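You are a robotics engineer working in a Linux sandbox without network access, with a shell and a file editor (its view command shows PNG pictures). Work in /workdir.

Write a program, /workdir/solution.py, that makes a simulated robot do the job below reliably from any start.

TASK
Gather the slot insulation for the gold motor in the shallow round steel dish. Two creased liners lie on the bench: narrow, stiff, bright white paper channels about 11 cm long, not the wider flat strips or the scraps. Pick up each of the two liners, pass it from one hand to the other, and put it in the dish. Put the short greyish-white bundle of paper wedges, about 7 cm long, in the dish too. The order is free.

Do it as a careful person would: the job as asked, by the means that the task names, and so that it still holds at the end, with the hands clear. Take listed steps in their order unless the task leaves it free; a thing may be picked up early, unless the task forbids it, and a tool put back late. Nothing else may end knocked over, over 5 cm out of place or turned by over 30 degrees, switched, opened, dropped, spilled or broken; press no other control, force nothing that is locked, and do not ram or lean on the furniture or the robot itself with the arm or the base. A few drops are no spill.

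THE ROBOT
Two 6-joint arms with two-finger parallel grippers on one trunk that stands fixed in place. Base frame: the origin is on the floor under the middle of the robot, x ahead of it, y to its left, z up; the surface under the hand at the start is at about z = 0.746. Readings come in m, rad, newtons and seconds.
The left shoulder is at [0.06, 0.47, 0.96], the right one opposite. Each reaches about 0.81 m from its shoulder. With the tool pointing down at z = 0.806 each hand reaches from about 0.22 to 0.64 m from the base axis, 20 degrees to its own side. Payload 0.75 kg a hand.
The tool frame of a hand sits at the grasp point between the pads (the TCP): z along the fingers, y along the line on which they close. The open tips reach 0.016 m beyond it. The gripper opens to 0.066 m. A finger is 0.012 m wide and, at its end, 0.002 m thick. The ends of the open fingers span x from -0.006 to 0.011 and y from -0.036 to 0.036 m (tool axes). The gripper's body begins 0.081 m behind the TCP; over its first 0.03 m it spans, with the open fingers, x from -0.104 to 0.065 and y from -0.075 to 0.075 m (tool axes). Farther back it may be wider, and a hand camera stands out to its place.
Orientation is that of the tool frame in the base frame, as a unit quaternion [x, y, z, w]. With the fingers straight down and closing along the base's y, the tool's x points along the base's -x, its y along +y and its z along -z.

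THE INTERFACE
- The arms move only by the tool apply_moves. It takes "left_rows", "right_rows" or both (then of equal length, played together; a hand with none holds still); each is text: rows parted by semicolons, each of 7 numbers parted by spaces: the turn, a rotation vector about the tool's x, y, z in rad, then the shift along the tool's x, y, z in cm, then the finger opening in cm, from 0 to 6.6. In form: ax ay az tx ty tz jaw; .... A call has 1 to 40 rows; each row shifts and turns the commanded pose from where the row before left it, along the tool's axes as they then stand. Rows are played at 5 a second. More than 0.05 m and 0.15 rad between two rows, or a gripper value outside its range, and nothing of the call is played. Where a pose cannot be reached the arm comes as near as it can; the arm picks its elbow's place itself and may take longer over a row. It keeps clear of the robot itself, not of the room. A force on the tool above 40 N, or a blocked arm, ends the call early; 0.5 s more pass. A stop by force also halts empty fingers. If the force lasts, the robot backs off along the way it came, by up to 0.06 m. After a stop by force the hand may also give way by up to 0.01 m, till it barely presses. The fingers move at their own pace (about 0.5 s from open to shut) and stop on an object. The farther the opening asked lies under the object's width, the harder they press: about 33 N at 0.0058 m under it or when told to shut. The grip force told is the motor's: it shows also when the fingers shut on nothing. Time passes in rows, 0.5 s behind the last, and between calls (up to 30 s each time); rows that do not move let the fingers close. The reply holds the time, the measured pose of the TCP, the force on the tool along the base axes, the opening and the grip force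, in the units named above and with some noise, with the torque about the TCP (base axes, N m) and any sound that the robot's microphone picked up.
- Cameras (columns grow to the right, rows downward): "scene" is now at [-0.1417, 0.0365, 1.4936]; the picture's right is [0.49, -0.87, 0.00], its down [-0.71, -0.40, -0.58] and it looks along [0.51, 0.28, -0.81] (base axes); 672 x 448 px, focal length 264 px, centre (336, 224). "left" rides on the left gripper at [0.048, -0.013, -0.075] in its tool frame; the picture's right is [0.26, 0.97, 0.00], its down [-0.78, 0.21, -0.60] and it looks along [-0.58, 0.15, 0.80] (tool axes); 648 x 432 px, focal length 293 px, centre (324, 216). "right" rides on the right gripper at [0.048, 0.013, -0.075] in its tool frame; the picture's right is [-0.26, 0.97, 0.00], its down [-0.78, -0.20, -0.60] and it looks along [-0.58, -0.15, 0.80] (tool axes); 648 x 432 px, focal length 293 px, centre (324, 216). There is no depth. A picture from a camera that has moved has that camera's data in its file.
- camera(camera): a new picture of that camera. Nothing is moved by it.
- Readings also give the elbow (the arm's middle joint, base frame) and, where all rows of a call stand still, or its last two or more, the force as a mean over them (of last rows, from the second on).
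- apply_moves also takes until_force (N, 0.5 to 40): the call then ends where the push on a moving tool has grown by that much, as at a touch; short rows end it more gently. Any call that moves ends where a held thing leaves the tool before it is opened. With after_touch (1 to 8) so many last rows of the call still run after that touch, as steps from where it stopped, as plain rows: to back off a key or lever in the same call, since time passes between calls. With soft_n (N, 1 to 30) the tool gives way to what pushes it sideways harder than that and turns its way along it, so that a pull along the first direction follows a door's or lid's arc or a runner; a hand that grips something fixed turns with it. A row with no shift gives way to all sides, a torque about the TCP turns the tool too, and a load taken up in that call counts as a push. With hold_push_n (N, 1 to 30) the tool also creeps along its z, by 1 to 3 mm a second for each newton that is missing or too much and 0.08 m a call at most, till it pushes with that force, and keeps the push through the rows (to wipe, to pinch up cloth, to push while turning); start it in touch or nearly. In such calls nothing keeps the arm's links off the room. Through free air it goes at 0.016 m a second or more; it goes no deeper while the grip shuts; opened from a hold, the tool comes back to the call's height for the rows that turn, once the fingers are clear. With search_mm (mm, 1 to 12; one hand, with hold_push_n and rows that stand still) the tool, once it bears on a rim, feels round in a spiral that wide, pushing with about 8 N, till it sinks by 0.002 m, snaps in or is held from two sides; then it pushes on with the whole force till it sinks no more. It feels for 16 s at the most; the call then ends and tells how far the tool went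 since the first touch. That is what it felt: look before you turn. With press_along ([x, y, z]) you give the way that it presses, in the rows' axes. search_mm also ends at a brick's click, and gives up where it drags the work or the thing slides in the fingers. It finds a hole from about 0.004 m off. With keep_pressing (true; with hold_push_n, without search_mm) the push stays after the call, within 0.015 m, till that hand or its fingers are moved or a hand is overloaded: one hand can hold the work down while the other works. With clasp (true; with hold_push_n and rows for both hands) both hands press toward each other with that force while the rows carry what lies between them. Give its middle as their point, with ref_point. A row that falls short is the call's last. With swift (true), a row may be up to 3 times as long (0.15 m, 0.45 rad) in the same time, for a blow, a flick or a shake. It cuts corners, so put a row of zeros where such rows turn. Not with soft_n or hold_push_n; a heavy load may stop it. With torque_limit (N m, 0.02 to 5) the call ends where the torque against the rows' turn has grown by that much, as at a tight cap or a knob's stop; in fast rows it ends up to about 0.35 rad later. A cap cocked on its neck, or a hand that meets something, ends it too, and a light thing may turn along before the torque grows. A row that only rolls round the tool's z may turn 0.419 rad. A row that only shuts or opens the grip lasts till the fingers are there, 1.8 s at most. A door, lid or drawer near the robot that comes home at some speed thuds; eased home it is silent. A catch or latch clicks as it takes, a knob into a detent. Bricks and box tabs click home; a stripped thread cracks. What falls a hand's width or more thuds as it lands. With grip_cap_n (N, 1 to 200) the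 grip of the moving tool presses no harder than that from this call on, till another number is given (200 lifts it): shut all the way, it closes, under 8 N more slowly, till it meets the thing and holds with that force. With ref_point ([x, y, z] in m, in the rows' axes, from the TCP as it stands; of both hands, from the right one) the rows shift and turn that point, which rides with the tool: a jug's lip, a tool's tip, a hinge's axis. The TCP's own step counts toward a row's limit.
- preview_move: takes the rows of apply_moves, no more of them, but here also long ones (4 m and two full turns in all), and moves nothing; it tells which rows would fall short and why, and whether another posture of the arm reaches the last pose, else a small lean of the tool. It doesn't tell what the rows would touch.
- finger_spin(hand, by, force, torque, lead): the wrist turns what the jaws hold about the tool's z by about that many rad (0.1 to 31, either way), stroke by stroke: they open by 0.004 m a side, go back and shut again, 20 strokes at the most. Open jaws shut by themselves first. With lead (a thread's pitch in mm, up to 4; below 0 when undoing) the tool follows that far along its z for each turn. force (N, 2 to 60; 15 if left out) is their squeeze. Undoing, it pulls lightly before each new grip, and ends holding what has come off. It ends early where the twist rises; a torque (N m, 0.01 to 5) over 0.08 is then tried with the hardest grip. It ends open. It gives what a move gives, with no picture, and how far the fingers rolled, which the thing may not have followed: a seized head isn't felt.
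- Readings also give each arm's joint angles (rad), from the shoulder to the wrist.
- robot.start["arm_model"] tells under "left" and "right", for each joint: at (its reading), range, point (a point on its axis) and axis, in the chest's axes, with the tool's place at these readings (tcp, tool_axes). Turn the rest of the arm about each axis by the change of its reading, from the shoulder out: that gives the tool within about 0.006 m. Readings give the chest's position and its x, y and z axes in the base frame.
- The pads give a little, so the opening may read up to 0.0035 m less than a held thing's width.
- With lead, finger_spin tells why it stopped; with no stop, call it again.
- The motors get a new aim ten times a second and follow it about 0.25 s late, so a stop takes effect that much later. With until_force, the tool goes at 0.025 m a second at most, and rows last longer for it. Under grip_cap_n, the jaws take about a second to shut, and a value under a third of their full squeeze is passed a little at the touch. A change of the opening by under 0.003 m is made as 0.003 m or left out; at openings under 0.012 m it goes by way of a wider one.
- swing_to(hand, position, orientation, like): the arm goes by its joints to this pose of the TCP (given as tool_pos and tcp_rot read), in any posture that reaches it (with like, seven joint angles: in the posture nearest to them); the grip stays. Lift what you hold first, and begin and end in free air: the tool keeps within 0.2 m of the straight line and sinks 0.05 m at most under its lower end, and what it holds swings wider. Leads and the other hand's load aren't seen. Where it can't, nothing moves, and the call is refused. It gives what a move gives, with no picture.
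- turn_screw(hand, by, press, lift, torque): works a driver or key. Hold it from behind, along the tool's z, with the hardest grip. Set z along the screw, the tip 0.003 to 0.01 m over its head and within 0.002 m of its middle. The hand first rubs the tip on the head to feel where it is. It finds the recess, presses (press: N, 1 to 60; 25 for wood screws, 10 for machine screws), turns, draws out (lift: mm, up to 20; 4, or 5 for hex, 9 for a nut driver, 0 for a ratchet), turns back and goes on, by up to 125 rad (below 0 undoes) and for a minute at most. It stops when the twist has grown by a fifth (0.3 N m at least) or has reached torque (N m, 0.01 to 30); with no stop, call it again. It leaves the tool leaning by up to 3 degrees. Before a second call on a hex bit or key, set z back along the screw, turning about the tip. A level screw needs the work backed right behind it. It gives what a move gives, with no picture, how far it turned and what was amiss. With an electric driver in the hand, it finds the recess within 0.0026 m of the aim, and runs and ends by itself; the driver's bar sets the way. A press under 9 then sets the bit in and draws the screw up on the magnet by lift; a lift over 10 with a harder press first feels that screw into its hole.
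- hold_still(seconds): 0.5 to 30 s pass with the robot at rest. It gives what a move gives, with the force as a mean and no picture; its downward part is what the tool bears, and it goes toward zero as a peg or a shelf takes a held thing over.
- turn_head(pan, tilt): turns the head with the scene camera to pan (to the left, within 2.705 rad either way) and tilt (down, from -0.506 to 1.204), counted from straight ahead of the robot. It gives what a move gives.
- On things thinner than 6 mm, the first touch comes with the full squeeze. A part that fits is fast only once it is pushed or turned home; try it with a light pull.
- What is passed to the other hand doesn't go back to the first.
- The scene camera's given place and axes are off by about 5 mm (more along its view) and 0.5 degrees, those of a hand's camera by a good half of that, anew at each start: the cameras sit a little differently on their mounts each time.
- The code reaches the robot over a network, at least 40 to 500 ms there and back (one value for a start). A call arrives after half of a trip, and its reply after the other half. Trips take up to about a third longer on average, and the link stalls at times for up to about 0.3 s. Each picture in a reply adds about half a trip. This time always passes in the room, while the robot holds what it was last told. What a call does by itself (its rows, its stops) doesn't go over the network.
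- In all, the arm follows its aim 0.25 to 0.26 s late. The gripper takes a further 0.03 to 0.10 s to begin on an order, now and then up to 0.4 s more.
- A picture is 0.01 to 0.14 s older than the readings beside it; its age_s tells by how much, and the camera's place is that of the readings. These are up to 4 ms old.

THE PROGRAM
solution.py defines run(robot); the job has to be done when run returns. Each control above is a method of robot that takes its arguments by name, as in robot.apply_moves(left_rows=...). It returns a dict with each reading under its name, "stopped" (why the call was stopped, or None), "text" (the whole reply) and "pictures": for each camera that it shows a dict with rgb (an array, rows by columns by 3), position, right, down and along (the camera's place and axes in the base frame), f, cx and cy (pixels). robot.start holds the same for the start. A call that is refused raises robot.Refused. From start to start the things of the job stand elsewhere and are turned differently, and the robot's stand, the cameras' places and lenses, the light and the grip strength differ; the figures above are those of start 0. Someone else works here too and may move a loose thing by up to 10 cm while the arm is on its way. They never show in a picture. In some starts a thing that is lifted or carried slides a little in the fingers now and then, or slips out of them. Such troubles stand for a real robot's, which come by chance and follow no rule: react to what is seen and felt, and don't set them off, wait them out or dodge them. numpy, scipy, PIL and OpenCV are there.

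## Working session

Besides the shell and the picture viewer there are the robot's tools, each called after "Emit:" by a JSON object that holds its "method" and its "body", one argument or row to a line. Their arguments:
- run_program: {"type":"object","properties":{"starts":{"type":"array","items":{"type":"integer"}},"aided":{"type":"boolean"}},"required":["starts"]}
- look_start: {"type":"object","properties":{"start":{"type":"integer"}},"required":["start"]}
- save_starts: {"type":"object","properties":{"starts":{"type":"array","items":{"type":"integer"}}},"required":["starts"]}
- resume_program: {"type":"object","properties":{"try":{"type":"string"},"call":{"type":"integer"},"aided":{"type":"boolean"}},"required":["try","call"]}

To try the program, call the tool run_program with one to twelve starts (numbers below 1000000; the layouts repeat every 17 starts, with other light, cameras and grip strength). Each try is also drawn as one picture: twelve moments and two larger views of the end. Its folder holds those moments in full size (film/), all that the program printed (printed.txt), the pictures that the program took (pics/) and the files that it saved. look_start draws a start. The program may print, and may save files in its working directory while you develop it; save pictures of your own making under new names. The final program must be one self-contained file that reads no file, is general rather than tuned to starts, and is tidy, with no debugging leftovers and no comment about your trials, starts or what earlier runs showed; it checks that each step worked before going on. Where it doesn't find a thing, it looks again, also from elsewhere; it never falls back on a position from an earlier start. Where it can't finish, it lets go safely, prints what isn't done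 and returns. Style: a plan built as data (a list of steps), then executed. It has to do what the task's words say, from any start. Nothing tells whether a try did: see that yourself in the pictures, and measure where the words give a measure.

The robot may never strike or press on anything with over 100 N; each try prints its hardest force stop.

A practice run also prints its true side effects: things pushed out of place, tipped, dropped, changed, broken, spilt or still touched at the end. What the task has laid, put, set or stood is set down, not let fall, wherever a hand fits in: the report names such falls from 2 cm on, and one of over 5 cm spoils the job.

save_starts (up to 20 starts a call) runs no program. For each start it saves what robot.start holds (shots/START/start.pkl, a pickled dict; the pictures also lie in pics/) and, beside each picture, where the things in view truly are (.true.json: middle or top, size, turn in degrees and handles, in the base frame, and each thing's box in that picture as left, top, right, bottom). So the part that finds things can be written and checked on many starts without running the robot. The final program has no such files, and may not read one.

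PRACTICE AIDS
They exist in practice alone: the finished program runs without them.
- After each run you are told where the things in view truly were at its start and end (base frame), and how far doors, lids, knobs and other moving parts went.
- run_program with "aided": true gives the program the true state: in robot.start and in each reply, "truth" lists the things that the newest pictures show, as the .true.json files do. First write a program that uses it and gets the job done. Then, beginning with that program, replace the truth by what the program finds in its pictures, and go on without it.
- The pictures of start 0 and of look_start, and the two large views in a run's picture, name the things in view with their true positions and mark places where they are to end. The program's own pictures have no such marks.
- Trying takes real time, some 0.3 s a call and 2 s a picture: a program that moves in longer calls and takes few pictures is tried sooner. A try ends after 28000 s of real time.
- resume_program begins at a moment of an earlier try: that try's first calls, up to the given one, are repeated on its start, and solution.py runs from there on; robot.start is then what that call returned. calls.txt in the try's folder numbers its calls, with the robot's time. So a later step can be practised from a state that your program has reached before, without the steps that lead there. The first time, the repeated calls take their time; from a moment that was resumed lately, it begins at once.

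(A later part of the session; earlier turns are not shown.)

```bash
cd /workdir && sed -n 1,560p solution.py
```

```text
"""Gathers two creased slot liners and a bundle of wedges in the steel dish.

The head camera finds the things. Every grasp, hand-over and set-down is then steered by fitting
the thing's outline in the pictures of the hand that acts, since the arms' readings are only rough.
"""
import re
from contextlib import suppress
from copy import copy, deepcopy
from dataclasses import dataclass
from functools import cache
from itertools import product
from operator import itemgetter
from typing import Callable, NamedTuple

import cv2
import numpy as np
from numpy.linalg import inv, norm
from scipy.ndimage import map_coordinates, maximum_filter1d
from scipy.optimize import least_squares
from scipy.spatial.distance import cdist
from scipy.spatial.transform import Rotation

# Lengths are in m, angles in rad and forces in N.

# The interface's limits, the gripper, and the plate that carries both arms, with the room to keep from it.
ROW_SHIFT, ROW_TURN, CALL_ROWS = 0.048, 0.145, 40
FULL_OPENING, GRIP_FORCE = 0.066, 16
FINGER_TIP = np.array([0.0025, 0.0, 0.016])
PLATE_FRONT, PLATE_SIDE, PLATE_TOP = 0.1755, 0.58, 0.833
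PLATE_GUARD, PLATE_ROOM = 0.008, 0.02

# The soft joints: how far each trails its command, the least move that counts, and how fast each may go.
FRICTION_LEAD = np.array([0.003, 0.004, 0.005, 0.004, 0.004, 0.004])
USUAL_SAG = np.array([0.0, 0.028, 0.007, 0.0, 0.0, 0.0])
MOST_LEAD = np.array([0.012, 0.085, 0.04, 0.025, 0.03, 0.025])
JOINT_SLACK = np.array([0.001, 0.001, 0.0015, 0.004, 0.003, 0.006])
JOINT_PACE = np.array([0.05, 0.05, 0.07, 0.1, 0.09, 0.09])
LEAST_BEND, TOOL_PLAY = 0.25, 0.001

# Feeling for a surface.
TOUCH_STEP, TOUCH_FORCE, USUAL_DRAG, MOST_LAG = 0.003, 3.5, 5.5, 0.03

# Where the hands wait, how they arch over the bench, and the room that they keep on the way.
HOME_OFFSET, ASIDE_YAW = (0.27, 0.0, 0.12), 0.8
LIFTING_JOINTS = np.array([(0, 1, 0, 0, 0, 0), (0, 1, 0, 0, -1, 0)])
LIFT, TRAVEL_ROOM, CLUTTER_HEIGHT, CAN_DOUBT, LIGHT_ALLOWANCE = 0.1, 0.04, 0.03, 0.012, 0.008

# Searching: the bench's height till it is measured, and how far from the dish or its last place a thing may be.
ROUGH_BENCH, WORK_RADIUS, MOST_STRAY = 0.75, 0.3, 0.2
HEAD_VIEW_DOUBT, HAND_VIEW_DOUBT = 0.008, 0.05

# The pictures: the least rise over two pixels at an edge, and the shares of an outline that have to show.
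EDGE_RISE = 8
LEAST_SUPPORT, MID_AIR_SUPPORT, SURE_SUPPORT, CLEAR_SUPPORT = 0.55, 0.62, 0.72, 0.85

# Planning: what detours and repeated poses cost, and how often to try.
DETOUR_COST, RETRY_COST = 7.0, 1.0
MOST_PLANS, MOST_TRIES, TRIES_IN_HOLD = 16, 4, 3


class Setback(Exception):
    """A step did not work out; the plan has to be made anew."""


# ---------------------------------------------------------------- geometry

def pose(position=(0, 0, 0), turn=(0, 0, 0)):
    """A 4 x 4 transform from a position and a rotation vector."""
    result = np.eye(4)
    result[:3, :3] = cv2.Rodrigues(np.array(turn, float))[0]
    result[:3, 3] = position
    return result


def frame(position, axes):
    """A 4 x 4 transform from a position and its three axes, as columns."""
    u, _, vt = np.linalg.svd(axes)
    result = pose(position)
    result[:3, :3] = u @ vt
    return result


def camera_pose(picture):
    return frame(picture["position"], np.column_stack([picture[axis] for axis in ("right", "down", "along")]))


def carry(transform, points):
    return np.asarray(points) @ transform[:3, :3].T + transform[:3, 3]


def shifted(transform, offset):
    return pose(offset) @ transform


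def raised(transform, height):
    return shifted(transform, (0, 0, height))


def turn_between(a, b):
    return Rotation.from_matrix(a[:3, :3].T @ b[:3, :3]).as_rotvec()


def gap(a, b):
    """The distance and the angle between two poses."""
    return norm(b[:3, 3] - a[:3, 3]), norm(turn_between(a, b))


def blend(a, b, share):
    return shifted(a @ pose(turn=turn_between(a, b) * share), (b[:3, 3] - a[:3, 3]) * share)


def eased(count):
    """Shares of a move, row by row, that begin and end slowly."""
    s = np.arange(1, count + 1) / count
    return s * s * (3 - 2 * s)


def lying(position, yaw):
    """The pose of a thing that lies level: x along its length, z down."""
    return pose(position, (0, 0, yaw)) @ pose(turn=(np.pi, 0, 0))


def heading(transform):
    return np.arctan2(transform[1, 0], transform[0, 0])


def box_distance(points, half):
    beyond = np.abs(points) - half
    return norm(np.maximum(beyond, 0), axis=-1) + np.minimum(beyond.max(axis=-1), 0)


# ---------------------------------------------------------------- the arms

class Link:
    """The robot together with its newest readings."""

    def __init__(self, robot):
        self.robot = robot
        self.readings = dict(robot.start)

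    def call(self, name, **arguments):
        try:
            reply = getattr(self.robot, name)(**arguments)
        except self.robot.Refused as refusal:
            raise Setback(f"{name} was refused: {refusal}") from refusal
        self.readings.update(reply)
        return reply

    def picture(self, camera):
        return self.call("camera", camera=camera)["pictures"][camera]


class Chain:
    """Kinematics of an arm. A posture is: yaw, upper arm's pitch, elbow's bend, roll, pitch, roll."""

    def __init__(self, start, side):
        model = start["arm_model"][side]
        chest = frame(start["chest position"], np.array(start["chest axes"]).T)
        points = carry(chest, model["point"])
        tool = chest @ frame(model["tcp"], np.array(model["tool_axes"]).T)
        self.shoulder = points[1]
        self.upper = norm(points[3] - points[1])
        self.fore = norm(points[5] - points[3])
        self.flange = pose((norm(tool[:3, 3] - points[5]), 0, 0), (0, np.pi / 2, 0))
        moving = [0, 1, 3, 4, 5, 6]
        at = np.array(model["at"])[moving]
        offsets = (self.postures(tool)[int(at[4] < 0)] - at) * (0, 1, 1, 0, 0, 0)
        self.low, self.high = np.array(model["range"])[moving].T + offsets
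        self.low[2] = LEAST_BEND

    def place(self, posture):
        """The tool's pose, the elbow and the wrist in a posture."""
        yaw, pitch, bend, twist, nod, roll = posture
        elbow = pose(self.shoulder, (0, 0, yaw)) @ pose(turn=(0, pitch, 0)) @ pose((self.upper, 0, 0), (0, bend, 0))
        wrist = elbow @ pose((self.fore, 0, 0), (twist, 0, 0))
        tool = wrist @ pose(turn=(0, nod, 0)) @ pose(turn=(roll, 0, 0)) @ self.flange
        return tool, elbow[:3, 3], wrist[:3, 3]

    def reaches(self, tool):
        """Whether the arm is long enough for a pose."""
        return norm(tool[:3, 3] - tool[:3, 2] * self.flange[0, 3] - self.shoulder) < self.upper + self.fore

    def postures(self, tool):
        """Both elbow-up postures that come nearest to a pose, whatever the joints' ranges."""
        wrist = tool @ inv(self.flange)
        x, y, z = wrist[:3, 3] - self.shoulder
        cosine = (x * x + y * y + z * z - self.upper ** 2 - self.fore ** 2) / (2 * self.upper * self.fore)
        cosine = np.clip(cosine, -1, 1)
        yaw, bend = np.arctan2(y, x), np.arccos(cosine)
        pitch = np.arctan2(-z, np.hypot(x, y)) - np.arctan2(self.fore * np.sin(bend), self.upper + self.fore * cosine)
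        m = (pose(turn=(0, 0, yaw)) @ pose(turn=(0, pitch + bend, 0))).T @ wrist
        nod = np.arccos(np.clip(m[0, 0], -1, 1))
        return [np.array([yaw, pitch, bend, np.arctan2(s * m[1, 0], -s * m[2, 0]), s * nod,
                          np.arctan2(s * m[0, 1], s * m[0, 2])]) for s in (1, -1)]

    @staticmethod
    def levers(posture):
        """How strongly the arm's weight bears on each joint, compared with a middling posture."""
        upper, fore = np.cos(posture[1]), np.cos(posture[1] + posture[2])
        return np.array([1, max(0.85 * upper + 0.65 * fore, 0.3), max(1.2 * fore, 0.5), 1, 1, 1])

    def spare(self, posture):
        """How far the nearest joint is from the end of its range."""
        return min((posture - self.low).min(), (self.high - posture).min())

    def solve(self, tool, near=None, spare=0.0):
        """The posture for a pose, with the forearm twisted least from `near`; None if out of reach."""
        if not self.reaches(tool):
            return None
        twist = 0.0 if near is None else near[3]
        best = min(self.postures(tool), key=lambda posture: abs(posture[3] - twist))
        return best if self.spare(best) >= spare else None


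class Arm:
    """Moves one arm. Each joint trails its command by friction, so the command leads by as much."""

    def __init__(self, link, side):
        self.link, self.side = link, side
        self.chain = Chain(link.robot.start, side)
        self.command = self.tool
        self.opening = FULL_OPENING
        self.sag = {1: np.zeros(6), -1: -USUAL_SAG}
        self.mount = inv(self.tool) @ camera_pose(link.robot.start["pictures"][side])
        self.mount_error, self.mount_support = np.zeros(3), 0.3
        self.outward = np.sign(self.chain.shoulder[1])
        self.ahead, self.aside = (pose(self.chain.shoulder, (0, 0, self.outward * yaw)) @ lying(HOME_OFFSET, np.pi)
                                  for yaw in (0, ASIDE_YAW))
        self.home = self.ahead
        self.drags = [USUAL_DRAG] * 2
        self.load, self.setbacks_in_hold = None, 0

    @property
    def tool(self):
        readings = self.link.readings
        return pose(readings[f"{self.side}_tool_pos"], Rotation.from_quat(readings[f"{self.side}_tcp_rot"]).as_rotvec())

    @property
    def width(self):
        return self.link.readings[f"{self.side}_grip_width"]

    @property
    def lift(self):
        return self.link.readings[f"{self.side}_ft_force"][2]

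    @property
    def posture(self):
        return self.posture_at(self.tool)

    def posture_at(self, tool):
        """The posture for a pose close by, with the wrist bent the way it is now."""
        return self.chain.postures(tool)[int(self.link.readings[f"{self.side}_joint angles"][5] < 0)]

    def play(self, poses, **options):
        """Sends the commanded pose through these poses, one row each where a row allows it."""
        rows, ends, last = [], [], self.command
        for target in poses:
            distance, angle = gap(last, target)
            count, first = int(max(distance / ROW_SHIFT, angle / ROW_TURN)) + 1, last
            for index in range(1, count + 1):
                end = blend(first, target, index / count)
                numbers = [*turn_between(last, end), *(inv(last) @ end)[:3, 3] * 100, self.opening * 100]
                rows.append(" ".join(f"{number:.6f}" for number in numbers))
                ends.append(end)
                last = end
        for first in range(0, len(rows), CALL_ROWS):
            part = slice(first, first + CALL_ROWS)
            reply = self.link.call("apply_moves", **{f"{self.side}_rows": "; ".join(rows[part])}, **options)
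            cut_short = re.search(r"out of reach.*?row (\d+)", reply["text"])
            self.command = ends[part][int(cut_short[1]) - 1 if cut_short else -1]
            distance, angle = gap(self.tool, ends[part][-1])
            if reply["stopped"] or distance > 0.07 or angle > 0.2:
                self.command = self.tool
                raise Setback(reply["stopped"] or f"the {self.side} arm fell short")

    def follow(self, postures):
        """Goes through these postures and learns how far each joint trailed."""
        begin = self.posture
        lead = np.clip(self.posture_at(self.command) - begin, -MOST_LEAD, MOST_LEAD)
        anchor, way, poses = begin, np.zeros(6), []
        for posture in postures:
            moves = np.abs(posture - anchor) > JOINT_SLACK
            way = np.where(moves, np.sign(posture - anchor), way)
            anchor = np.where(moves, posture, anchor)
            sag = np.where(way > 0, self.sag[1], self.sag[-1]) * self.chain.levers(posture)
            lead = np.where(way == 0, lead, way * FRICTION_LEAD + sag)
            poses.append(self.chain.place(posture + lead)[0])
        self.play(poses + poses[-1:])
        reached = self.posture
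        short = postures[-1] - reached
        telling = (np.abs(lead + short) < MOST_LEAD) & ((np.abs(reached - begin) > 2 * JOINT_SLACK) | (way * short > 0))
        for sign, sag in self.sag.items():
            sag += 0.7 * short / self.chain.levers(reached) * (telling & (way == sign))

    def line(self, target, pace=0.025):
        """Moves the tool straight to a pose, by about `pace` metres a row."""
        begin, postures = self.tool, [self.posture]
        distance, angle = gap(begin, target)
        for share in eased(int(max(distance / pace, angle / 0.08)) + 2):
            postures.append(self.chain.solve(blend(begin, target, share), postures[-1], spare=-0.1))
            if postures[-1] is None:
                raise Setback(f"the {self.side} hand does not reach that far")
        self.follow(postures[1:])

    def settle(self, target, tolerance=0.002, pace=0.012):
        """Moves to a pose, and again while the readings show that it is not there."""
        for _ in range(4):
            self.line(target, pace)
            if gap(self.tool, target)[0] < tolerance:
                break

    def swing(self, target):
        """Goes to a pose given outright, after which the commanded pose is known exactly."""
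        self.link.call("swing_to", hand=self.side, position=target[:3, 3].tolist(),
                       orientation=Rotation.from_matrix(target[:3, :3]).as_quat().tolist())
        self.command = target

    def sink(self, target, height):
        """Goes down to `height` over a pose. No joint turns away from that pose, as reversing is inexact."""
        begin = self.posture
        stop, goal = (self.posture_at(raised(target, over)) for over in (height, 0))
        stop = stop.clip(np.minimum(begin, goal), np.maximum(begin, goal))
        stop += (goal - stop) * (1 - height / max(self.chain.place(stop)[0][2, 3] - target[2, 3], height))
        rows = int(gap(self.tool, raised(target, height))[0] / 0.012) + 2
        self.follow([begin + share * (stop - begin) for share in eased(rows)])

    def lower(self, target):
        """Sinks in small steps to a pose, or till the hand stops following and feels more than friction."""
        lag, free_sag = 0.0, deepcopy(self.sag)
        while (height := self.tool[2, 3] - target[2, 3]) > 0.001 and lag < MOST_LAG:
            step = min(height, TOUCH_STEP)
            self.sink(raised(target, -TOUCH_STEP), height - step + TOUCH_STEP)
            sunk = height + target[2, 3] - self.tool[2, 3]
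            if sunk > 0.7 * step:
                self.drags, lag, free_sag = self.drags[-8:] + [self.lift], 0.0, deepcopy(self.sag)
            elif self.lift > np.median(self.drags) + TOUCH_FORCE:
                break
            else:
                lag += step
        self.sag = free_sag

    def grip(self, opening):
        self.opening = min(opening, FULL_OPENING)
        self.play([self.command] * 2, grip_cap_n=GRIP_FORCE)

    def holds(self, shape):
        """Whether the fingers press on something as wide as this shape."""
        pressing = self.opening == 0 and self.link.readings[f"{self.side}_grip_force"] > 1
        return pressing and -0.005 < self.width - 2 * shape.half[1] < 0.004

    def view(self, picture=None):
        """A view from the hand's camera, whose mount is measured as soon as a picture allows."""
        picture = picture or self.link.picture(self.side)
        if self.mount_support < 0.8 and self.opening == FULL_OPENING:
            error, support = measure_mount(View(picture, self), self)
            if support > self.mount_support:
                self.mount_error, self.mount_support = error, support
        return View(picture, self)


# ---------------------------------------------------------------- shapes

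class Bar:
    """A pale prism, with its length along x and its middle as origin."""

    def __init__(self, name, size, bevel, roughness, whiteness):
        self.name, self.half, self.roughness, self.whiteness = name, np.array(size) / 2, roughness, whiteness
        self.size_doubt = np.array([0.01, 0.03]) * roughness
        _, y, z = self.half
        quarter = np.array([(y, z - bevel[1]), (y - bevel[0], z)])
        self.section = np.vstack([quarter, quarter[::-1] * (-1, 1), -quarter, quarter[::-1] * (1, -1)])
        self.points = np.array(list(product(np.linspace(-1, 1, 9), (-1, 0, 1), (-1, 1)))) * self.half

    def outline(self, eye):
        """Points and tangents on the two upper rims and on what `eye` sees of the ends, and the part of each."""
        edges = np.roll(self.section, -1, axis=0) - self.section
        facing = ((eye[1:] - self.section) * edges[:, ::-1] * (1, -1)).sum(axis=1) > 0
        first = np.argmax(facing & ~np.roll(facing, 1))
        ring = self.section[(first + np.arange(9)) % 8]
        front, back = ring[:facing.sum() + 1], ring[facing.sum():]
        end = self.half[0] if eye[0] > 0 else -self.half[0]
        along = np.linspace(-0.9, 0.9, 16) * end
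        parts = [(np.c_[along, np.tile(rim, (16, 1))], np.tile((1.0, 0, 0), (16, 1))) for rim in self.section[[4, 7]]]
        for x, chain in [(-end, front), (end, front)] + [(end, back)] * int(abs(eye[0]) > self.half[0]):
            run = np.r_[0, np.cumsum(norm(np.diff(chain, axis=0), axis=1))]
            at = np.linspace(0.25, 0.75, 6) * run[-1]
            points = np.c_[np.full(6, x), np.interp(at, run, chain[:, 0]), np.interp(at, run, chain[:, 1])]
            parts.append((points, np.tile(points[-1] - points[0], (6, 1))))
        points, tangents = map(np.vstack, zip(*parts))
        return points, tangents, np.minimum(np.arange(len(points)) // 16, 2)


class Face:
    """The flat wall of a liner that is held out. It looks broader where the bevel beside it is lit alike."""

    name, roughness, size_doubt = "liner", 1.0, (0.005, 0.06)
    half = np.array([0.114, 0.013, 0.0074]) / 2

    def outline(self, eye):
        """Points and tangents on the two creases and the two ends, and the part that each belongs to."""
        sides = [(x, y, -1) for y in (-1, 1) for x in np.linspace(-0.9, 0.9, 16)]
        ends = [(x, y, -1) for x in (-1, 1) for y in np.linspace(-0.6, 0.6, 8)]
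        return (sides + ends) * self.half, np.repeat(np.eye(3)[:2], (32, 16), axis=0), np.arange(48) // 16


class Dish:
    """The dish, with the middle of its floor as origin and z down."""

    name, roughness, size_doubt = "dish", 1.5, (0.015, 0.045)
    floor_radius, rim_radius, depth, floor_height = 0.0615, 0.0745, 0.029, 0.013

    def outline(self, eye):
        """Points and tangents on the rim and on what shows of the floor's edge, and the part that each belongs to."""
        angles = np.linspace(0, 2 * np.pi, 80, endpoint=False)
        ring = np.c_[np.cos(angles), np.sin(angles), np.zeros(80)]
        floor = ring[::2] * self.floor_radius
        at_rim = floor + (eye - floor) * self.depth / max(-eye[2], self.depth)
        points = np.vstack([ring * self.rim_radius - (0, 0, self.depth - 0.001),
                            floor[norm(at_rim[:, :2], axis=1) < self.rim_radius - 0.012]])
        return points, np.cross((0, 0, 1), points), np.minimum(np.arange(len(points)) // 20, 4)

    def wall_distance(self, points):
        height = np.clip(-points[:, 2], 0, self.depth)
        radius = self.floor_radius + (self.rim_radius - 0.002 - self.floor_radius) * np.sqrt(height / self.depth)
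        return np.hypot(norm(points[:, :2], axis=1) - radius, points[:, 2] + height) - 0.001


class Ledge:
    """The dark front face of the robot's plate, with the middle of its upper edge as origin and z down."""

    name, roughness, size_doubt = "edge of the robot's plate", 1.0, (0.01, 0.015)
    height = 0.065

    def outline(self, eye):
        """Points and tangents on the lower and the fainter upper edge, and the part that each belongs to."""
        points = [(0, y, z) for z, count in ((self.height, 48), (0, 16)) for y in np.linspace(-0.16, 0.16, count)]
        return np.array(points), np.tile((0, 1.0, 0), (64, 1)), np.arange(64) // 24


LINER = Bar("liner", (0.112, 0.015, 0.0074), bevel=(0.002, 0.0012), roughness=1.0, whiteness=0.98)
BUNDLE = Bar("wedge bundle", (0.068, 0.021, 0.014), bevel=(0.002, 0.003), roughness=2.5, whiteness=0.72)
LINER_BACK, DISH, LEDGE = Face(), Dish(), Ledge()
CAN_RADIUS, CAN_HEIGHT = 0.079, 0.17


def finger_points(opening):
    """Corners of the two fingers' cross-sections, from the tips up, in the tool frame."""
    return np.array([[FINGER_TIP + (x, side * (opening / 2 + thick), -h)
                      for h in (0, 0.015, 0.03, 0.04, 0.05, 0.065, 0.08)
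                      for x in (-0.005 - 0.3 * h, 0.005 + 0.2 * h if h < 0.06 else 0.024)
                      for thick in (min(0.11 * h, 0.006), min(0.0025 + 0.48 * h, 0.026))] for side in (-1, 1)])


def finger_edges(opening):
    """Points and tangents on the edges of the two finger tips as their own camera sees them."""
    points, tangents = [], []
    for side in (-1, 1):
        corners = np.array([(0.0115, 0.0128, -0.006), (0.0071, 0.0033, 0.016), (0.0071, 0.0005, 0.016),
                            (-0.0027, 0.0004, 0.016), (-0.0158, 0.0041, -0.02)])
        corners[:, 1] = side * (corners[:, 1] + opening / 2)
        for a, b in corners[[(0, 1), (2, 3), (3, 4)]]:
            points.append(a + np.linspace(0.15, 0.85, 10)[:, None] * (b - a))
            tangents.append(np.tile((b - a) * side, (10, 1)))
    return np.vstack(points), np.vstack(tangents)


# ---------------------------------------------------------------- seeing

def sample(image, pixels):
    return map_coordinates(image, [pixels[..., 1], pixels[..., 0]], order=1, mode="nearest")


class View:
    """One picture. Its camera sits at `mount` on `anchor`, which for a hand is the tool as read."""

    def __init__(self, picture, arm=None):
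        self.arm = arm
        self.rgb = np.asarray(picture["rgb"], np.float32)
        self.focal = picture["f"]
        self.centre = np.array([picture["cx"], picture["cy"]]) - 0.5
        self.anchor, self.mount = camera_pose(picture), np.eye(4)
        self.grey = cv2.GaussianBlur(self.rgb.mean(axis=2), (0, 0), 0.8 if arm else 0.5)
        self.shown = np.pad(np.ones(np.subtract(self.grey.shape, 6), np.float32), 3)
        if arm:
            self.anchor = self.anchor @ inv(arm.mount)
            self.mount = shifted(arm.mount, arm.mount_error)
            self.grey = cv2.morphologyEx(self.grey, cv2.MORPH_CLOSE, disc(2))
            for finger in finger_points(arm.width):
                for first in range(0, len(finger) - 4, 4):
                    self.hide(finger[first:first + 8], 2 if arm.mount_support > 0.4 else 10)

    def hide(self, points, margin):
        """Marks what lies behind a convex body that rides on the anchor."""
        hull = cv2.convexHull(self.project(points, self.mount).clip(-9999, 9999).round().astype(np.int32))
        cv2.fillConvexPoly(self.shown, hull, 0)
        cv2.polylines(self.shown, [hull], True, 0, 2 * margin)

    @property
    def camera(self):
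        return self.anchor @ self.mount

    def project(self, points, camera):
        seen = carry(inv(camera), points)
        return seen[..., :2] / np.maximum(seen[..., 2:], 1e-3) * self.focal + self.centre

    def edge_lines(self, points, tangents, camera):
        """Where edge points lie in the picture, and the edges' normals there."""
        pixels = self.project(points, camera)
        along = self.project(points + tangents * 1e-4, camera) - pixels
        return pixels, along[:, ::-1] * (-1, 1) / (norm(along, axis=1, keepdims=True) + 1e-12)

    def slopes(self, blur):
        smooth = cv2.GaussianBlur(self.grey, (0, 0), blur)
        return np.dstack(np.gradient(smooth)[::-1]) * blur * np.sqrt(2 * np.pi)

    def snap(self, pixels, normals, reach, innermost=False):
        """An edge within `reach` of each pixel, and how steep it is.

        It is the one that brightens most along the normal, or the innermost of all marked ones.
        """
        offsets = np.arange(-reach, reach + 0.01, 0.25)
        line = pixels[:, None] + offsets[:, None] * normals[:, None]
        rise = sample(self.grey, line + normals[:, None]) - sample(self.grey, line - normals[:, None])
        merit = rise * (1 - 0.3 * (offsets / max(reach, 6)) ** 2)
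        if innermost:
            rise = np.abs(rise)
            marked = rise > np.maximum(EDGE_RISE, 0.25 * rise.max(axis=1, keepdims=True))
            merit = np.where(marked & (rise == maximum_filter1d(rise, 9)) & (offsets < reach - 0.1), offsets, -np.inf)
        best = merit.argmax(axis=1)
        rows = np.arange(len(pixels))
        return line[rows, best], rise[rows, best] * (np.abs(offsets[best]) < reach - 0.1)


def disc(radius):
    return cv2.getStructuringElement(cv2.MORPH_ELLIPSE, (2 * radius + 1,) * 2)


def slide(slopes, pixels, normals, parts, reach):
    """Slides an outline over a picture's slopes. Gives the shifts and how well all parts match at each."""
    reach = int(reach) // 2 * 2 + 2
    height, width = slopes.shape[:2]
    padded = np.pad(slopes, ((2 * reach + 1,) * 2, (2 * reach + 1,) * 2, (0, 0)))
    corners = np.clip(pixels, -reach - 1, (width + reach, height + reach)).round().astype(int) + reach + 1
    scores = np.zeros((parts.max() + 1, reach + 1, reach + 1), np.float32)
    for (u, v), normal, part in zip(corners, normals.astype(np.float32), parts):
        rise = padded[v:v + 2 * reach + 1:2, u:u + 2 * reach + 1:2] @ normal
        scores[part] += np.tanh(rise / 50) / np.count_nonzero(parts == part)
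    steps = np.arange(-reach, reach + 1, 2)
    return np.dstack(np.meshgrid(steps, steps)).reshape(-1, 2), np.sqrt(scores.clip(0.01)).mean(axis=0).ravel()


def measure_mount(view, arm):
    """How far a hand's camera sits from its given place, by its finger tips, and how much of them showed."""
    points, tangents = finger_edges(arm.width)
    slopes, trials = view.slopes(2.0), []
    for ahead in np.arange(-0.009, 0.0091, 0.003):
        pixels, normals = view.edge_lines(points, tangents, arm.mount @ pose((0, 0, ahead)))
        shifts, scores = slide(slopes, pixels, normals, np.arange(len(points)) // 10, 32)
        trials.append((scores.max(), pixels + shifts[scores.argmax()], normals))
    _, pixels, normals = max(trials, key=lambda trial: trial[0])
```

```bash
cd /workdir && sed -n 560,1000p solution.py
```

```text
    _, pixels, normals = max(trials, key=lambda trial: trial[0])
    error = np.zeros(3)
    for reach in (5, 3, 2):
        found, rise = view.snap(pixels, normals, reach)

        def misses(offset):
            off = ((view.project(points, shifted(arm.mount, offset)) - found) * normals).sum(axis=1)
            return np.r_[off[rise > EDGE_RISE], offset / 0.004]

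        error = least_squares(misses, error, loss="cauchy", x_scale=0.001).x
        pixels, normals = view.edge_lines(points, tangents, shifted(arm.mount, error))
    fits = (rise > EDGE_RISE) & (np.abs(((pixels - found) * normals).sum(axis=1)) < 1.2)
    return error, fits.reshape(2, -1).mean(axis=1).min()


class Match(NamedTuple):
    """Points of a shape, and the edges in a view that they should lie on."""
    view: View
    points: np.ndarray
    pixels: np.ndarray
    normals: np.ndarray


class Track:
    """A resting thing, followed through the views of one camera.

    The state holds the thing's shift and turn from the guess, the turn of the true tool from the
    read one, the thing's stretch in length and girth, and the play of the tool in each view.
    """

    def __init__(self, shape, guess, shift_doubt, turn_doubt, skew_doubt=0.05):
        self.shape, self.guess, self.matches = shape, guess, []
        self.doubt = np.r_[shift_doubt, turn_doubt, [skew_doubt] * 3, shape.size_doubt]
        self.state, self.support = np.zeros(len(self.doubt)), 0.0

    def pose_in(self, state):
        return shifted(self.guess @ pose(turn=state[3:6]), state[:3])

    @property
    def pose(self):
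        return self.pose_in(self.state)

    @property
    def skew(self):
        return pose(turn=self.state[6:9])

    def eye(self, state, view, index):
        """The camera of a view in the thing's frame."""
        return inv(self.pose_in(state)) @ view.anchor @ pose(state[11 + 3 * index:][:3], state[6:9]) @ view.mount

    def sized(self, state, points):
        return points * (1 + state[[9, 9, 10] if self.shape is DISH else [9, 10, 10]])

    def expect(self, state, view):
        eye = self.eye(state, view, len(self.matches))
        points, tangents, parts = self.shape.outline(eye[:3, 3])
        pixels, normals = view.edge_lines(self.sized(state, points), tangents, eye)
        normals *= np.sign(((view.project(points.mean(axis=0), eye) - pixels) * normals).sum(axis=1, keepdims=True))
        return Match(view, points, pixels, -normals if self.shape is LEDGE else normals), parts

    def misses(self, state, match, index):
        pixels = match.view.project(self.sized(state, match.points), self.eye(state, match.view, index))
        return ((pixels - match.pixels) * match.normals).sum(axis=1) / self.shape.roughness

    def agreement(self, state, match, index):
        return 1 / (1 + (self.misses(state, match, index) / 1.5) ** 4)

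    def solve(self, state, doubt, matches):
        def terms(trial):
            off = np.concatenate([self.misses(trial, match, index) for index, match in enumerate(matches)])
            return np.r_[0.8 * np.sign(off) * np.sqrt(np.log1p(off * off)), trial / doubt]

        return least_squares(terms, state, x_scale=doubt, max_nfev=15, ftol=1e-3).x

    def candidates(self, state, view, reach, swing):
        """The likeliest states, each with the outline's shift in the picture, within `reach` and `swing`.

        A liner in mid-air may also nod, which changes how long it looks.
        """
        ray = self.pose[:3, 3] - view.camera[:3, 3]
        pixel_reach = min(reach / norm(ray) * view.focal, 150)
        slopes = view.slopes(2.0) * view.shown[..., None]

        def best_place(ahead, nod, turn):
            trial = state.copy()
            trial[:6] += *ray * ahead, 0, nod, turn
            match, parts = self.expect(trial, view)
            shifts, scores = slide(slopes, match.pixels, match.normals, parts, pixel_reach)
            scores -= 0.04 * (norm(shifts, axis=1) / pixel_reach) ** 2
            return scores.max(), trial, shifts[scores.argmax()]

        nods = spread(swing * (self.shape is LINER_BACK), 0.07)
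        found = [max((best_place(ahead, nod, turn) for turn in spread(swing, 0.045)), key=itemgetter(0))
                 for ahead in spread(reach / norm(ray), 0.035 if len(nods) == 1 else 0.07) for nod in nods]
        found.sort(key=itemgetter(0), reverse=True)
        return [(state, 0)] + [(trial, shift) for score, trial, shift in found[:20] if score > 0.75 * found[0][0]]

    def refine(self, state, doubt, view, shift):
        """Draws an outline onto the picture's edges. Gives the share of it that they bear out."""
        match = self.expect(state, view)[0]
        match = match._replace(pixels=match.pixels + shift)
        for reach in (6, 4, 3, 2 + self.shape.roughness / 2):
            found, rise = view.snap(match.pixels, match.normals, reach, innermost=self.shape is LINER_BACK)
            shown = sample(view.shown, match.pixels) > 0.5
            good = shown & (rise > EDGE_RISE)
            if good.sum() < 12:
                return 0.0, state, None
            kept = Match(view, match.points[good], found[good], match.normals[good])
            state = self.solve(state, doubt, self.matches + [kept])
            match = self.expect(state, view)[0]
        borne = np.tanh(rise[good] / (1.5 * EDGE_RISE)) * self.agreement(state, kept, len(self.matches))
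        return borne.sum() / max(shown.sum(), 24), state, kept

    def add(self, view, reach, swing=0.0):
        """Looks for the thing in one more view; tells whether it is there."""
        state, doubt = np.r_[self.state, 0, 0, 0], np.r_[self.doubt, [TOOL_PLAY] * 3]

        def merit(support, trial, _):
            earlier = sum(self.agreement(trial, match, index).mean() for index, match in enumerate(self.matches))
            return support + earlier - 0.003 * norm(trial / doubt) ** 2

        fits = [self.refine(trial, doubt, view, shift) for trial, shift in self.candidates(state, view, reach, swing)]
        support, state, match = max(fits, key=lambda fit: merit(*fit))
        self.support = support
        if support < LEAST_SUPPORT or np.abs(state / doubt).max() > 4.5:
            return False
        self.state, self.doubt = state, doubt
        self.matches.append(match)
        return True

    def overrun(self):
        """How clearly a bar goes on past the ends of its outline in the first view, from 0 to 1."""
        view, (length, width, _) = self.matches[0].view, self.shape.half
        beyond = np.linspace(length + 0.018, length + 0.04, 12)
        stretches = np.linspace(-0.8, 0.8, 12) * length, beyond, -beyond
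        points = [[[(x, y, 0) for y in (0, -width - 0.012, width + 0.012)] for x in stretch] for stretch in stretches]
        pixels = view.project(np.array(points), self.eye(self.state, view, 0))
        grey, shown = sample(view.grey, pixels), sample(view.shown, pixels[:, :, 0])
        within, *past = np.median((grey[..., 0] - grey[..., 1:].max(axis=-1)) * shown, axis=1)
        return np.clip(max(past) / max(within, 4 * EDGE_RISE), 0, 1)


def spread(reach, step):
    """Values from -reach to reach, no more than `step` apart."""
    return np.linspace(-reach, reach, 2 * int(np.ceil(reach / step)) + 1)


class Patch(NamedTuple):
    """A pale patch on the bench, as seen from above. `bias` tells how far from half its contrast it is outlined."""
    centre: np.ndarray
    yaw: float
    length: float
    width: float
    whiteness: float
    tint: float
    cut_end: int
    bias: float


def pale_patches(view, bench):
    """The patches that stand out pale from the bench around them."""
    cell, height = 0.0015, bench + 0.006
    x, y = np.meshgrid(np.arange(0.12, 0.9, cell), np.arange(-1.1, 1.1, cell))
    plane = np.dstack([x, y, np.full_like(x, height)])
    eye = view.camera[:3, 3]
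    pixels = view.project(plane, view.camera).clip(-9999, 9999).astype(np.float32)
    rgb = cv2.GaussianBlur(cv2.remap(view.rgb, pixels, None, cv2.INTER_LINEAR), (0, 0), 0.9)
    shown = cv2.remap(view.shown, pixels, None, cv2.INTER_LINEAR) > 0.5
    at_plate = plane + (eye - plane) * (PLATE_TOP - height) / (eye[2] - height)
    shown &= (at_plate[..., 0] > PLATE_FRONT + 0.014) | (np.abs(at_plate[..., 1]) > PLATE_SIDE)
    if not shown.any():
        return []
    grey = rgb.mean(axis=2) * shown
    white, patches = np.percentile(view.grey, 99.8), []
    for threshold in white * np.arange(0.3, 0.95, 0.035):
        _, labels, boxes, _ = cv2.connectedComponentsWithStats((grey > threshold).astype(np.uint8))
        areas = boxes[:, 4] * cell ** 2
        for label in np.flatnonzero((areas > 0.0003) & (areas < 0.022)):
            left, top, wide, tall, _ = boxes[label]
            box = np.s_[max(top - 8, 0):top + tall + 8, max(left - 8, 0):left + wide + 8]
            mask = (labels[box] == label).astype(np.uint8)
            inside, border = mask > 0, cv2.dilate(mask, disc(3)) > 0
            around = (cv2.dilate(mask, disc(7)) > 0) & ~border & shown[box]
            if around.sum() < 20:
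                continue
            level, ground = np.percentile(grey[box][inside], 70), np.median(grey[box][around])
            bias = abs((threshold - ground) / max(level - ground, 1) - 0.5)
            if bias > 0.25 or level < 1.25 * ground:
                continue
            spots = plane[box][inside]
            centre = spots.mean(axis=0)
            variances, axes = np.linalg.eigh(np.cov(spots[:, :2].T))
            width, length = np.sqrt(12 * variances.clip(1e-9))
            if areas[label] < 0.8 * width * length:
                continue
            colour = rgb[box][inside].mean(axis=0) / (rgb[box][around].mean(axis=0) + 1)
            cut = plane[box][border & ~shown[box]]
            cut_end = int(np.sign((cut.mean(axis=0) - centre)[:2] @ axes[:, 1])) if len(cut) else 0
            patches.append(Patch(centre, np.arctan2(axes[1, 1], axes[0, 1]), length, width, level / white,
                                 np.ptp(colour) / colour.mean(), cut_end, bias))
    return patches


def distinct(rated):
    """The patches from pairs of rating and patch, the lowest rated first, and only one for each spot."""
    kept = []
    for _, patch in sorted(rated, key=itemgetter(0)):
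        if all(norm(patch.centre - other.centre) > 0.02 for other in kept):
            kept.append(patch)
    return kept


def bars_among(patches, view, shape, dish):
    """Poses of the patches around the dish that look like a shape, the likeliest first."""
    length, width = 2 * shape.half[:2]
    eye, rated = view.camera[:3, 3], []
    for patch in patches:
        sight = eye - patch.centre
        at_rim = patch.centre + sight * (dish[2, 3] + DISH.depth - patch.centre[2]) / sight[2]
        distance = min(norm(spot[:2] - dish[:2, 3]) for spot in (patch.centre, at_rim))
        missing = max(length - patch.length, 0) if patch.cut_end else 0
        odd = norm([(patch.length + missing - length - 0.002) / 0.006, (patch.width - width - 0.001) / 0.003,
                    (patch.whiteness - shape.whiteness) / 0.08, patch.tint / 0.07, patch.bias / 0.12,
                    missing / length / 0.25, max(distance - WORK_RADIUS, 0) / 0.04])
        if odd < 3.8 and distance > DISH.rim_radius + (HAND_VIEW_DOUBT if view.arm else HEAD_VIEW_DOUBT):
            whole = carry(lying(patch.centre, patch.yaw), (patch.cut_end * missing / 2, 0, 0))
            rated.append((odd, patch._replace(centre=whole)))
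    return [lying(patch.centre, patch.yaw) for patch in distinct(rated)]


def dish_among(patches, view, bench, known):
    """The pose of the dish: near where it was known to be, else at a round pale patch. None if it doesn't show."""
    if known is None:
        round_ones = [(patch.bias, patch) for patch in patches
                      if 0.07 < patch.length < 0.16 and patch.width > 0.5 * patch.length and patch.tint < 0.25]
        spots = [(patch.centre, 0.04) for patch in distinct(round_ones)]
    else:
        spots = [(known[:3, 3] + (x, y, 0), 0.05) for x, y in product((0, -0.08, 0.08), repeat=2)]
    best, best_merit = None, SURE_SUPPORT
    for spot, reach in spots:
        guess = lying((*spot[:2], bench + DISH.floor_height), 0)
        track = Track(DISH, guess, (0.03, 0.03, 0.004), (0.02, 0.02, 0.001), skew_doubt=0.002)
        if track.add(view, reach):
            out_of_place = known is None and not bars_among(patches, view, LINER, track.pose)
            if (merit := track.support - 0.1 * out_of_place) > best_merit:
                best, best_merit = track.pose, merit
    return best


def find_can(view, bench, dish):
    """Where the tall can stands, from its dark mouth over a brown wall; None if it doesn't show."""
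    grid = np.array(list(product(*[middle + spread(2 * WORK_RADIUS, 0.008) for middle in dish[:2, 3]], [bench])))
    grid = grid[grid[:, 0] > PLATE_FRONT - 0.1]
    toward = view.camera[:3, 3] - grid
    facing = np.arctan2(toward[:, 1], toward[:, 0])[:, None]

    def ring(image, radius, height, span):
        angles = facing + np.linspace(-span, span, 16)
        points = grid[:, None] + np.dstack([radius * np.cos(angles), radius * np.sin(angles), height + 0 * angles])
        return sample(image, view.project(points, view.camera))

    logs = np.log(cv2.GaussianBlur(view.rgb, (0, 0), 1.0) + 8)
    light, warmth = logs.mean(axis=2), logs[..., 0] - logs[..., 2]
    warmth = (warmth - np.median(warmth)).clip(-0.1, 0.25)
    dark = (np.median(light) - light).clip(-0.3, 0.7)
    mouth = sum(ring(dark, share * CAN_RADIUS, CAN_HEIGHT, 3).mean(axis=1) for share in (0.4, 0.8)) / 2
    wall = sum(ring(2 * warmth + dark.clip(None, 0.2), CAN_RADIUS, height, 1.2).mean(axis=1)
               for height in (0.02, 0.08, 0.14)) / 3
    behind = ring(dark, -1.2 * CAN_RADIUS, CAN_HEIGHT, 1.6).mean(axis=1)
    score = (mouth + wall - 0.5 * behind.clip(0)) * ring(view.shown, CAN_RADIUS, CAN_HEIGHT, 3).min(axis=1)
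    return grid[score.argmax()] if score.max() > 1.0 else None


# ---------------------------------------------------------------- the scene

@dataclass(eq=False)
class Thing:
    """One of the things to gather. `grip` is the true tool's pose in its frame while it is held."""
    shape: Bar
    pose: np.ndarray = None
    found: bool = False
    grip: np.ndarray = None
    passed_to: Arm = None
    in_dish: bool = False

    @property
    def on_ledge(self):
        return self.found and self.pose[2, 3] > PLATE_TOP - 0.03


GRIPPER_BODY = np.array([*product((-0.028, 0.028), np.linspace(-0.075, 0.075, 5), (-0.115, -0.081)),
                         *product((-0.104, -0.07), (-0.025, 0.025), (-0.14, -0.085)),
                         *product([0.065], (-0.03, 0.03), (-0.1, -0.072))])
LINK_RADIUS = 0.04


def arm_points(arm, posture, opening):
    """Points on the gripper and in the forearm, and how far the arm extends around each."""
    tool, elbow, wrist = arm.chain.place(posture)
    hand = carry(tool, np.vstack([*finger_points(opening), GRIPPER_BODY]))
    links = np.vstack([np.linspace(carry(tool, (0, 0, -0.13)), wrist, 3), np.linspace(wrist, elbow, 8)[1:]])
    return np.vstack([hand, links]), np.r_[np.zeros(len(hand)), np.full(len(links), LINK_RADIUS)]


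class Scene:
    """What is known of the bench, the things on it and the two arms."""

    def __init__(self, robot):
        self.link = Link(robot)
        self.arms = [Arm(self.link, "left"), Arm(self.link, "right")]
        self.things = [Thing(LINER), Thing(LINER), Thing(BUNDLE)]
        self.bench, self.bench_points = ROUGH_BENCH, []
        self.dish, self.can = None, None
        self.tried, self.goals, self.shunned = [], [], []

    def other(self, arm):
        return self.arms[arm is self.arms[0]]

    def holder(self, thing):
        return next((arm for arm in self.arms if arm.load is thing), None)

    def loose(self):
        return [thing for thing in self.things if not thing.in_dish and not self.holder(thing)]

    @property
    def middle(self):
        """The middle of the things seen on the bench; straight ahead while there are none."""
        return np.vstack(self.bench_points or [(0.4, 0, 0)]).mean(axis=0)[:2]

    def over_bench(self, point):
        """How far a point lies within the part of the bench on which things have been seen."""
        hull = cv2.convexHull(np.vstack(self.bench_points)[:, :2].astype(np.float32))
        return cv2.pointPolygonTest(hull, (float(point[0]), float(point[1])), True)

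    def room(self, points, radii=0.0, but=None):
        """The least distance from these points to the robot's plate and to what stands on the bench."""
        x, _, z = points.T
        distances = [solid_distance(x - PLATE_FRONT, z - PLATE_TOP) - PLATE_GUARD]
        if self.can is not None:
            beside = norm(points[:, :2] - self.can[:2], axis=1) - CAN_RADIUS
            distances.append(solid_distance(beside, z - self.bench - CAN_HEIGHT) - CAN_DOUBT)
        if self.dish is not None:
            distances.append(DISH.wall_distance(carry(inv(self.dish), points)) + LIGHT_ALLOWANCE)
        for thing in self.loose():
            if thing.found and thing is not but:
                distances.append(box_distance(carry(inv(thing.pose), points), thing.shape.half) + LIGHT_ALLOWANCE)
        return (np.min(distances, axis=0) - radii).min()

    def risk(self, arm, tool, opening, but=None):
        """How awkward a pose is: near the joints' ends, near obstacles or like one that led to a setback."""
        posture = arm.chain.solve(tool, spare=0.05)
        if posture is None:
            return np.inf
        points, radii = arm_points(arm, posture, opening)
        room = min(self.room(points, radii, but), carry(tool, GRIPPER_BODY)[:, 2].min() - self.bench)
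        likeness = sum(np.exp(-norm(np.divide(gap(tool, goal), (0.3, 0.2))))
                       for who, goal in self.shunned if who is arm)
        return dread(arm.chain.spare(posture), 0.16) + dread(room, 0.008) + RETRY_COST * likeness

    def path(self, arm, target):
        """Postures from here to a pose, joint by joint, arched as little as keeps the way clear."""
        begin, end = arm.posture, arm.chain.solve(target)
        if end is None:
            raise Setback(f"the {arm.side} hand does not reach that far")
        other = self.other(arm)
        others, other_radii = arm_points(other, other.posture, other.width)

        def room(posture):
            points, radii = arm_points(arm, posture, max(arm.opening, arm.width))
            if arm.load:
                load = carry(arm.chain.place(posture)[0] @ inv(arm.load.grip), arm.load.shape.points)
                points, radii = np.vstack([points, load]), np.r_[radii, np.zeros(len(load))]
            apart = (cdist(points, others) - radii[:, None] - other_radii).min()
            return min(self.room(points, radii), apart, (points[:, 2] - radii).min() - self.bench - CLUTTER_HEIGHT)

        needed = min(TRAVEL_ROOM, room(begin) - 0.005, room(end) - 0.005)
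        least_spare = min(arm.chain.spare(begin), 0) - 0.1
        for arch, lifting in product(np.arange(0, 0.9, 0.08), LIFTING_JOINTS):
            rows = int((np.abs(end - begin) / JOINT_PACE).max() + 2 * arch / JOINT_PACE[1]) + 3
            postures = [begin + share * (end - begin) - 2 * arch * np.sqrt(share * (1 - share)) * lifting
                        for share in eased(rows)]
            if all(arm.chain.spare(posture) > least_spare and room(posture) >= needed for posture in postures):
                return postures
        raise Setback(f"there is no clear way for the {arm.side} hand")


def solid_distance(beside, above):
    """The distance to an upright solid from points that lie so far beside and above it."""
    return np.hypot(beside.clip(0), above.clip(0)) + np.maximum(beside, above).clip(None, 0)


def dread(margin, scale):
    """A cost that grows steeply as a margin is used up."""
    return 6 * np.exp(-margin / scale) if margin > 0 else np.inf


# ---------------------------------------------------------------- choosing poses

SAME_WAY, HALF_TURN, OVERTURN = np.eye(4), pose(turn=(0, 0, np.pi)), pose(turn=(0, np.pi, 0))

# Where a hand stands off from its working pose, to look or to clear the other hand.
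FAR_LOOK, NEAR_LOOK = pose((0.02, 0, -0.1)), pose((0.004, 0, -0.045))
TAKER_LOOK, DISH_LOOK = pose((0.032, 0, -0.07), (0, 0.26, 0)), pose((0.025, 0, -0.17))
BACK_OFF = pose((0, 0, -0.075))

# Where along a bar the fingers may pinch it, the best first, and how they may lean along it or cant across it.
MIDDLE_SPOTS, END_SPOTS, TAKE_SPOTS = (0.0, 0.012), (0.039, 0.046), (0.002, 0.014, 0.026)
PICK_LEANS = np.radians((0, 8, -8, 16, -16, 23, -23, 30, -30, -36, -41))
PICK_CANTS = np.radians((0, 6, -6, 12, -12))
TAKE_LEANS = np.radians((-15, -20, -24, -28, -32, -36, -41, -46))
USUAL_LEAN, TAKE_DEPTH = np.radians(-20), 0.009
RAKE_SPOTS, RAKE_BEYOND, RAKE_LEAN, RAKE_PULL = (0.033, 0.016, 0.0), 0.016, np.radians(-44), 0.06

# How much wider than a thing the fingers open around it.
PICK_ROOM, TAKE_ROOM, RELEASE_ROOM = 0.014, 0.022, 0.008

LINER_SPACING, DISH_TILTS, LEDGE_INSET = 0.022, (0.0, 0.1, 0.2), 0.016


class Choice(NamedTuple):
    cost: float = np.inf
    option: object = None


def cheapest(options, further_cost):
    """The best of some pairs of cost and option, working out further costs only where they may matter."""
    best = Choice()
    for cost, option in sorted(options, key=itemgetter(0)):
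        if cost >= best.cost:
            break
        cost += further_cost(option)
        if cost < best.cost:
            best = Choice(cost, option)
    return best


def required(choice, what):
    if choice.option is None:
        raise Setback(f"there is no safe pose to {what}")
    return choice.option
```

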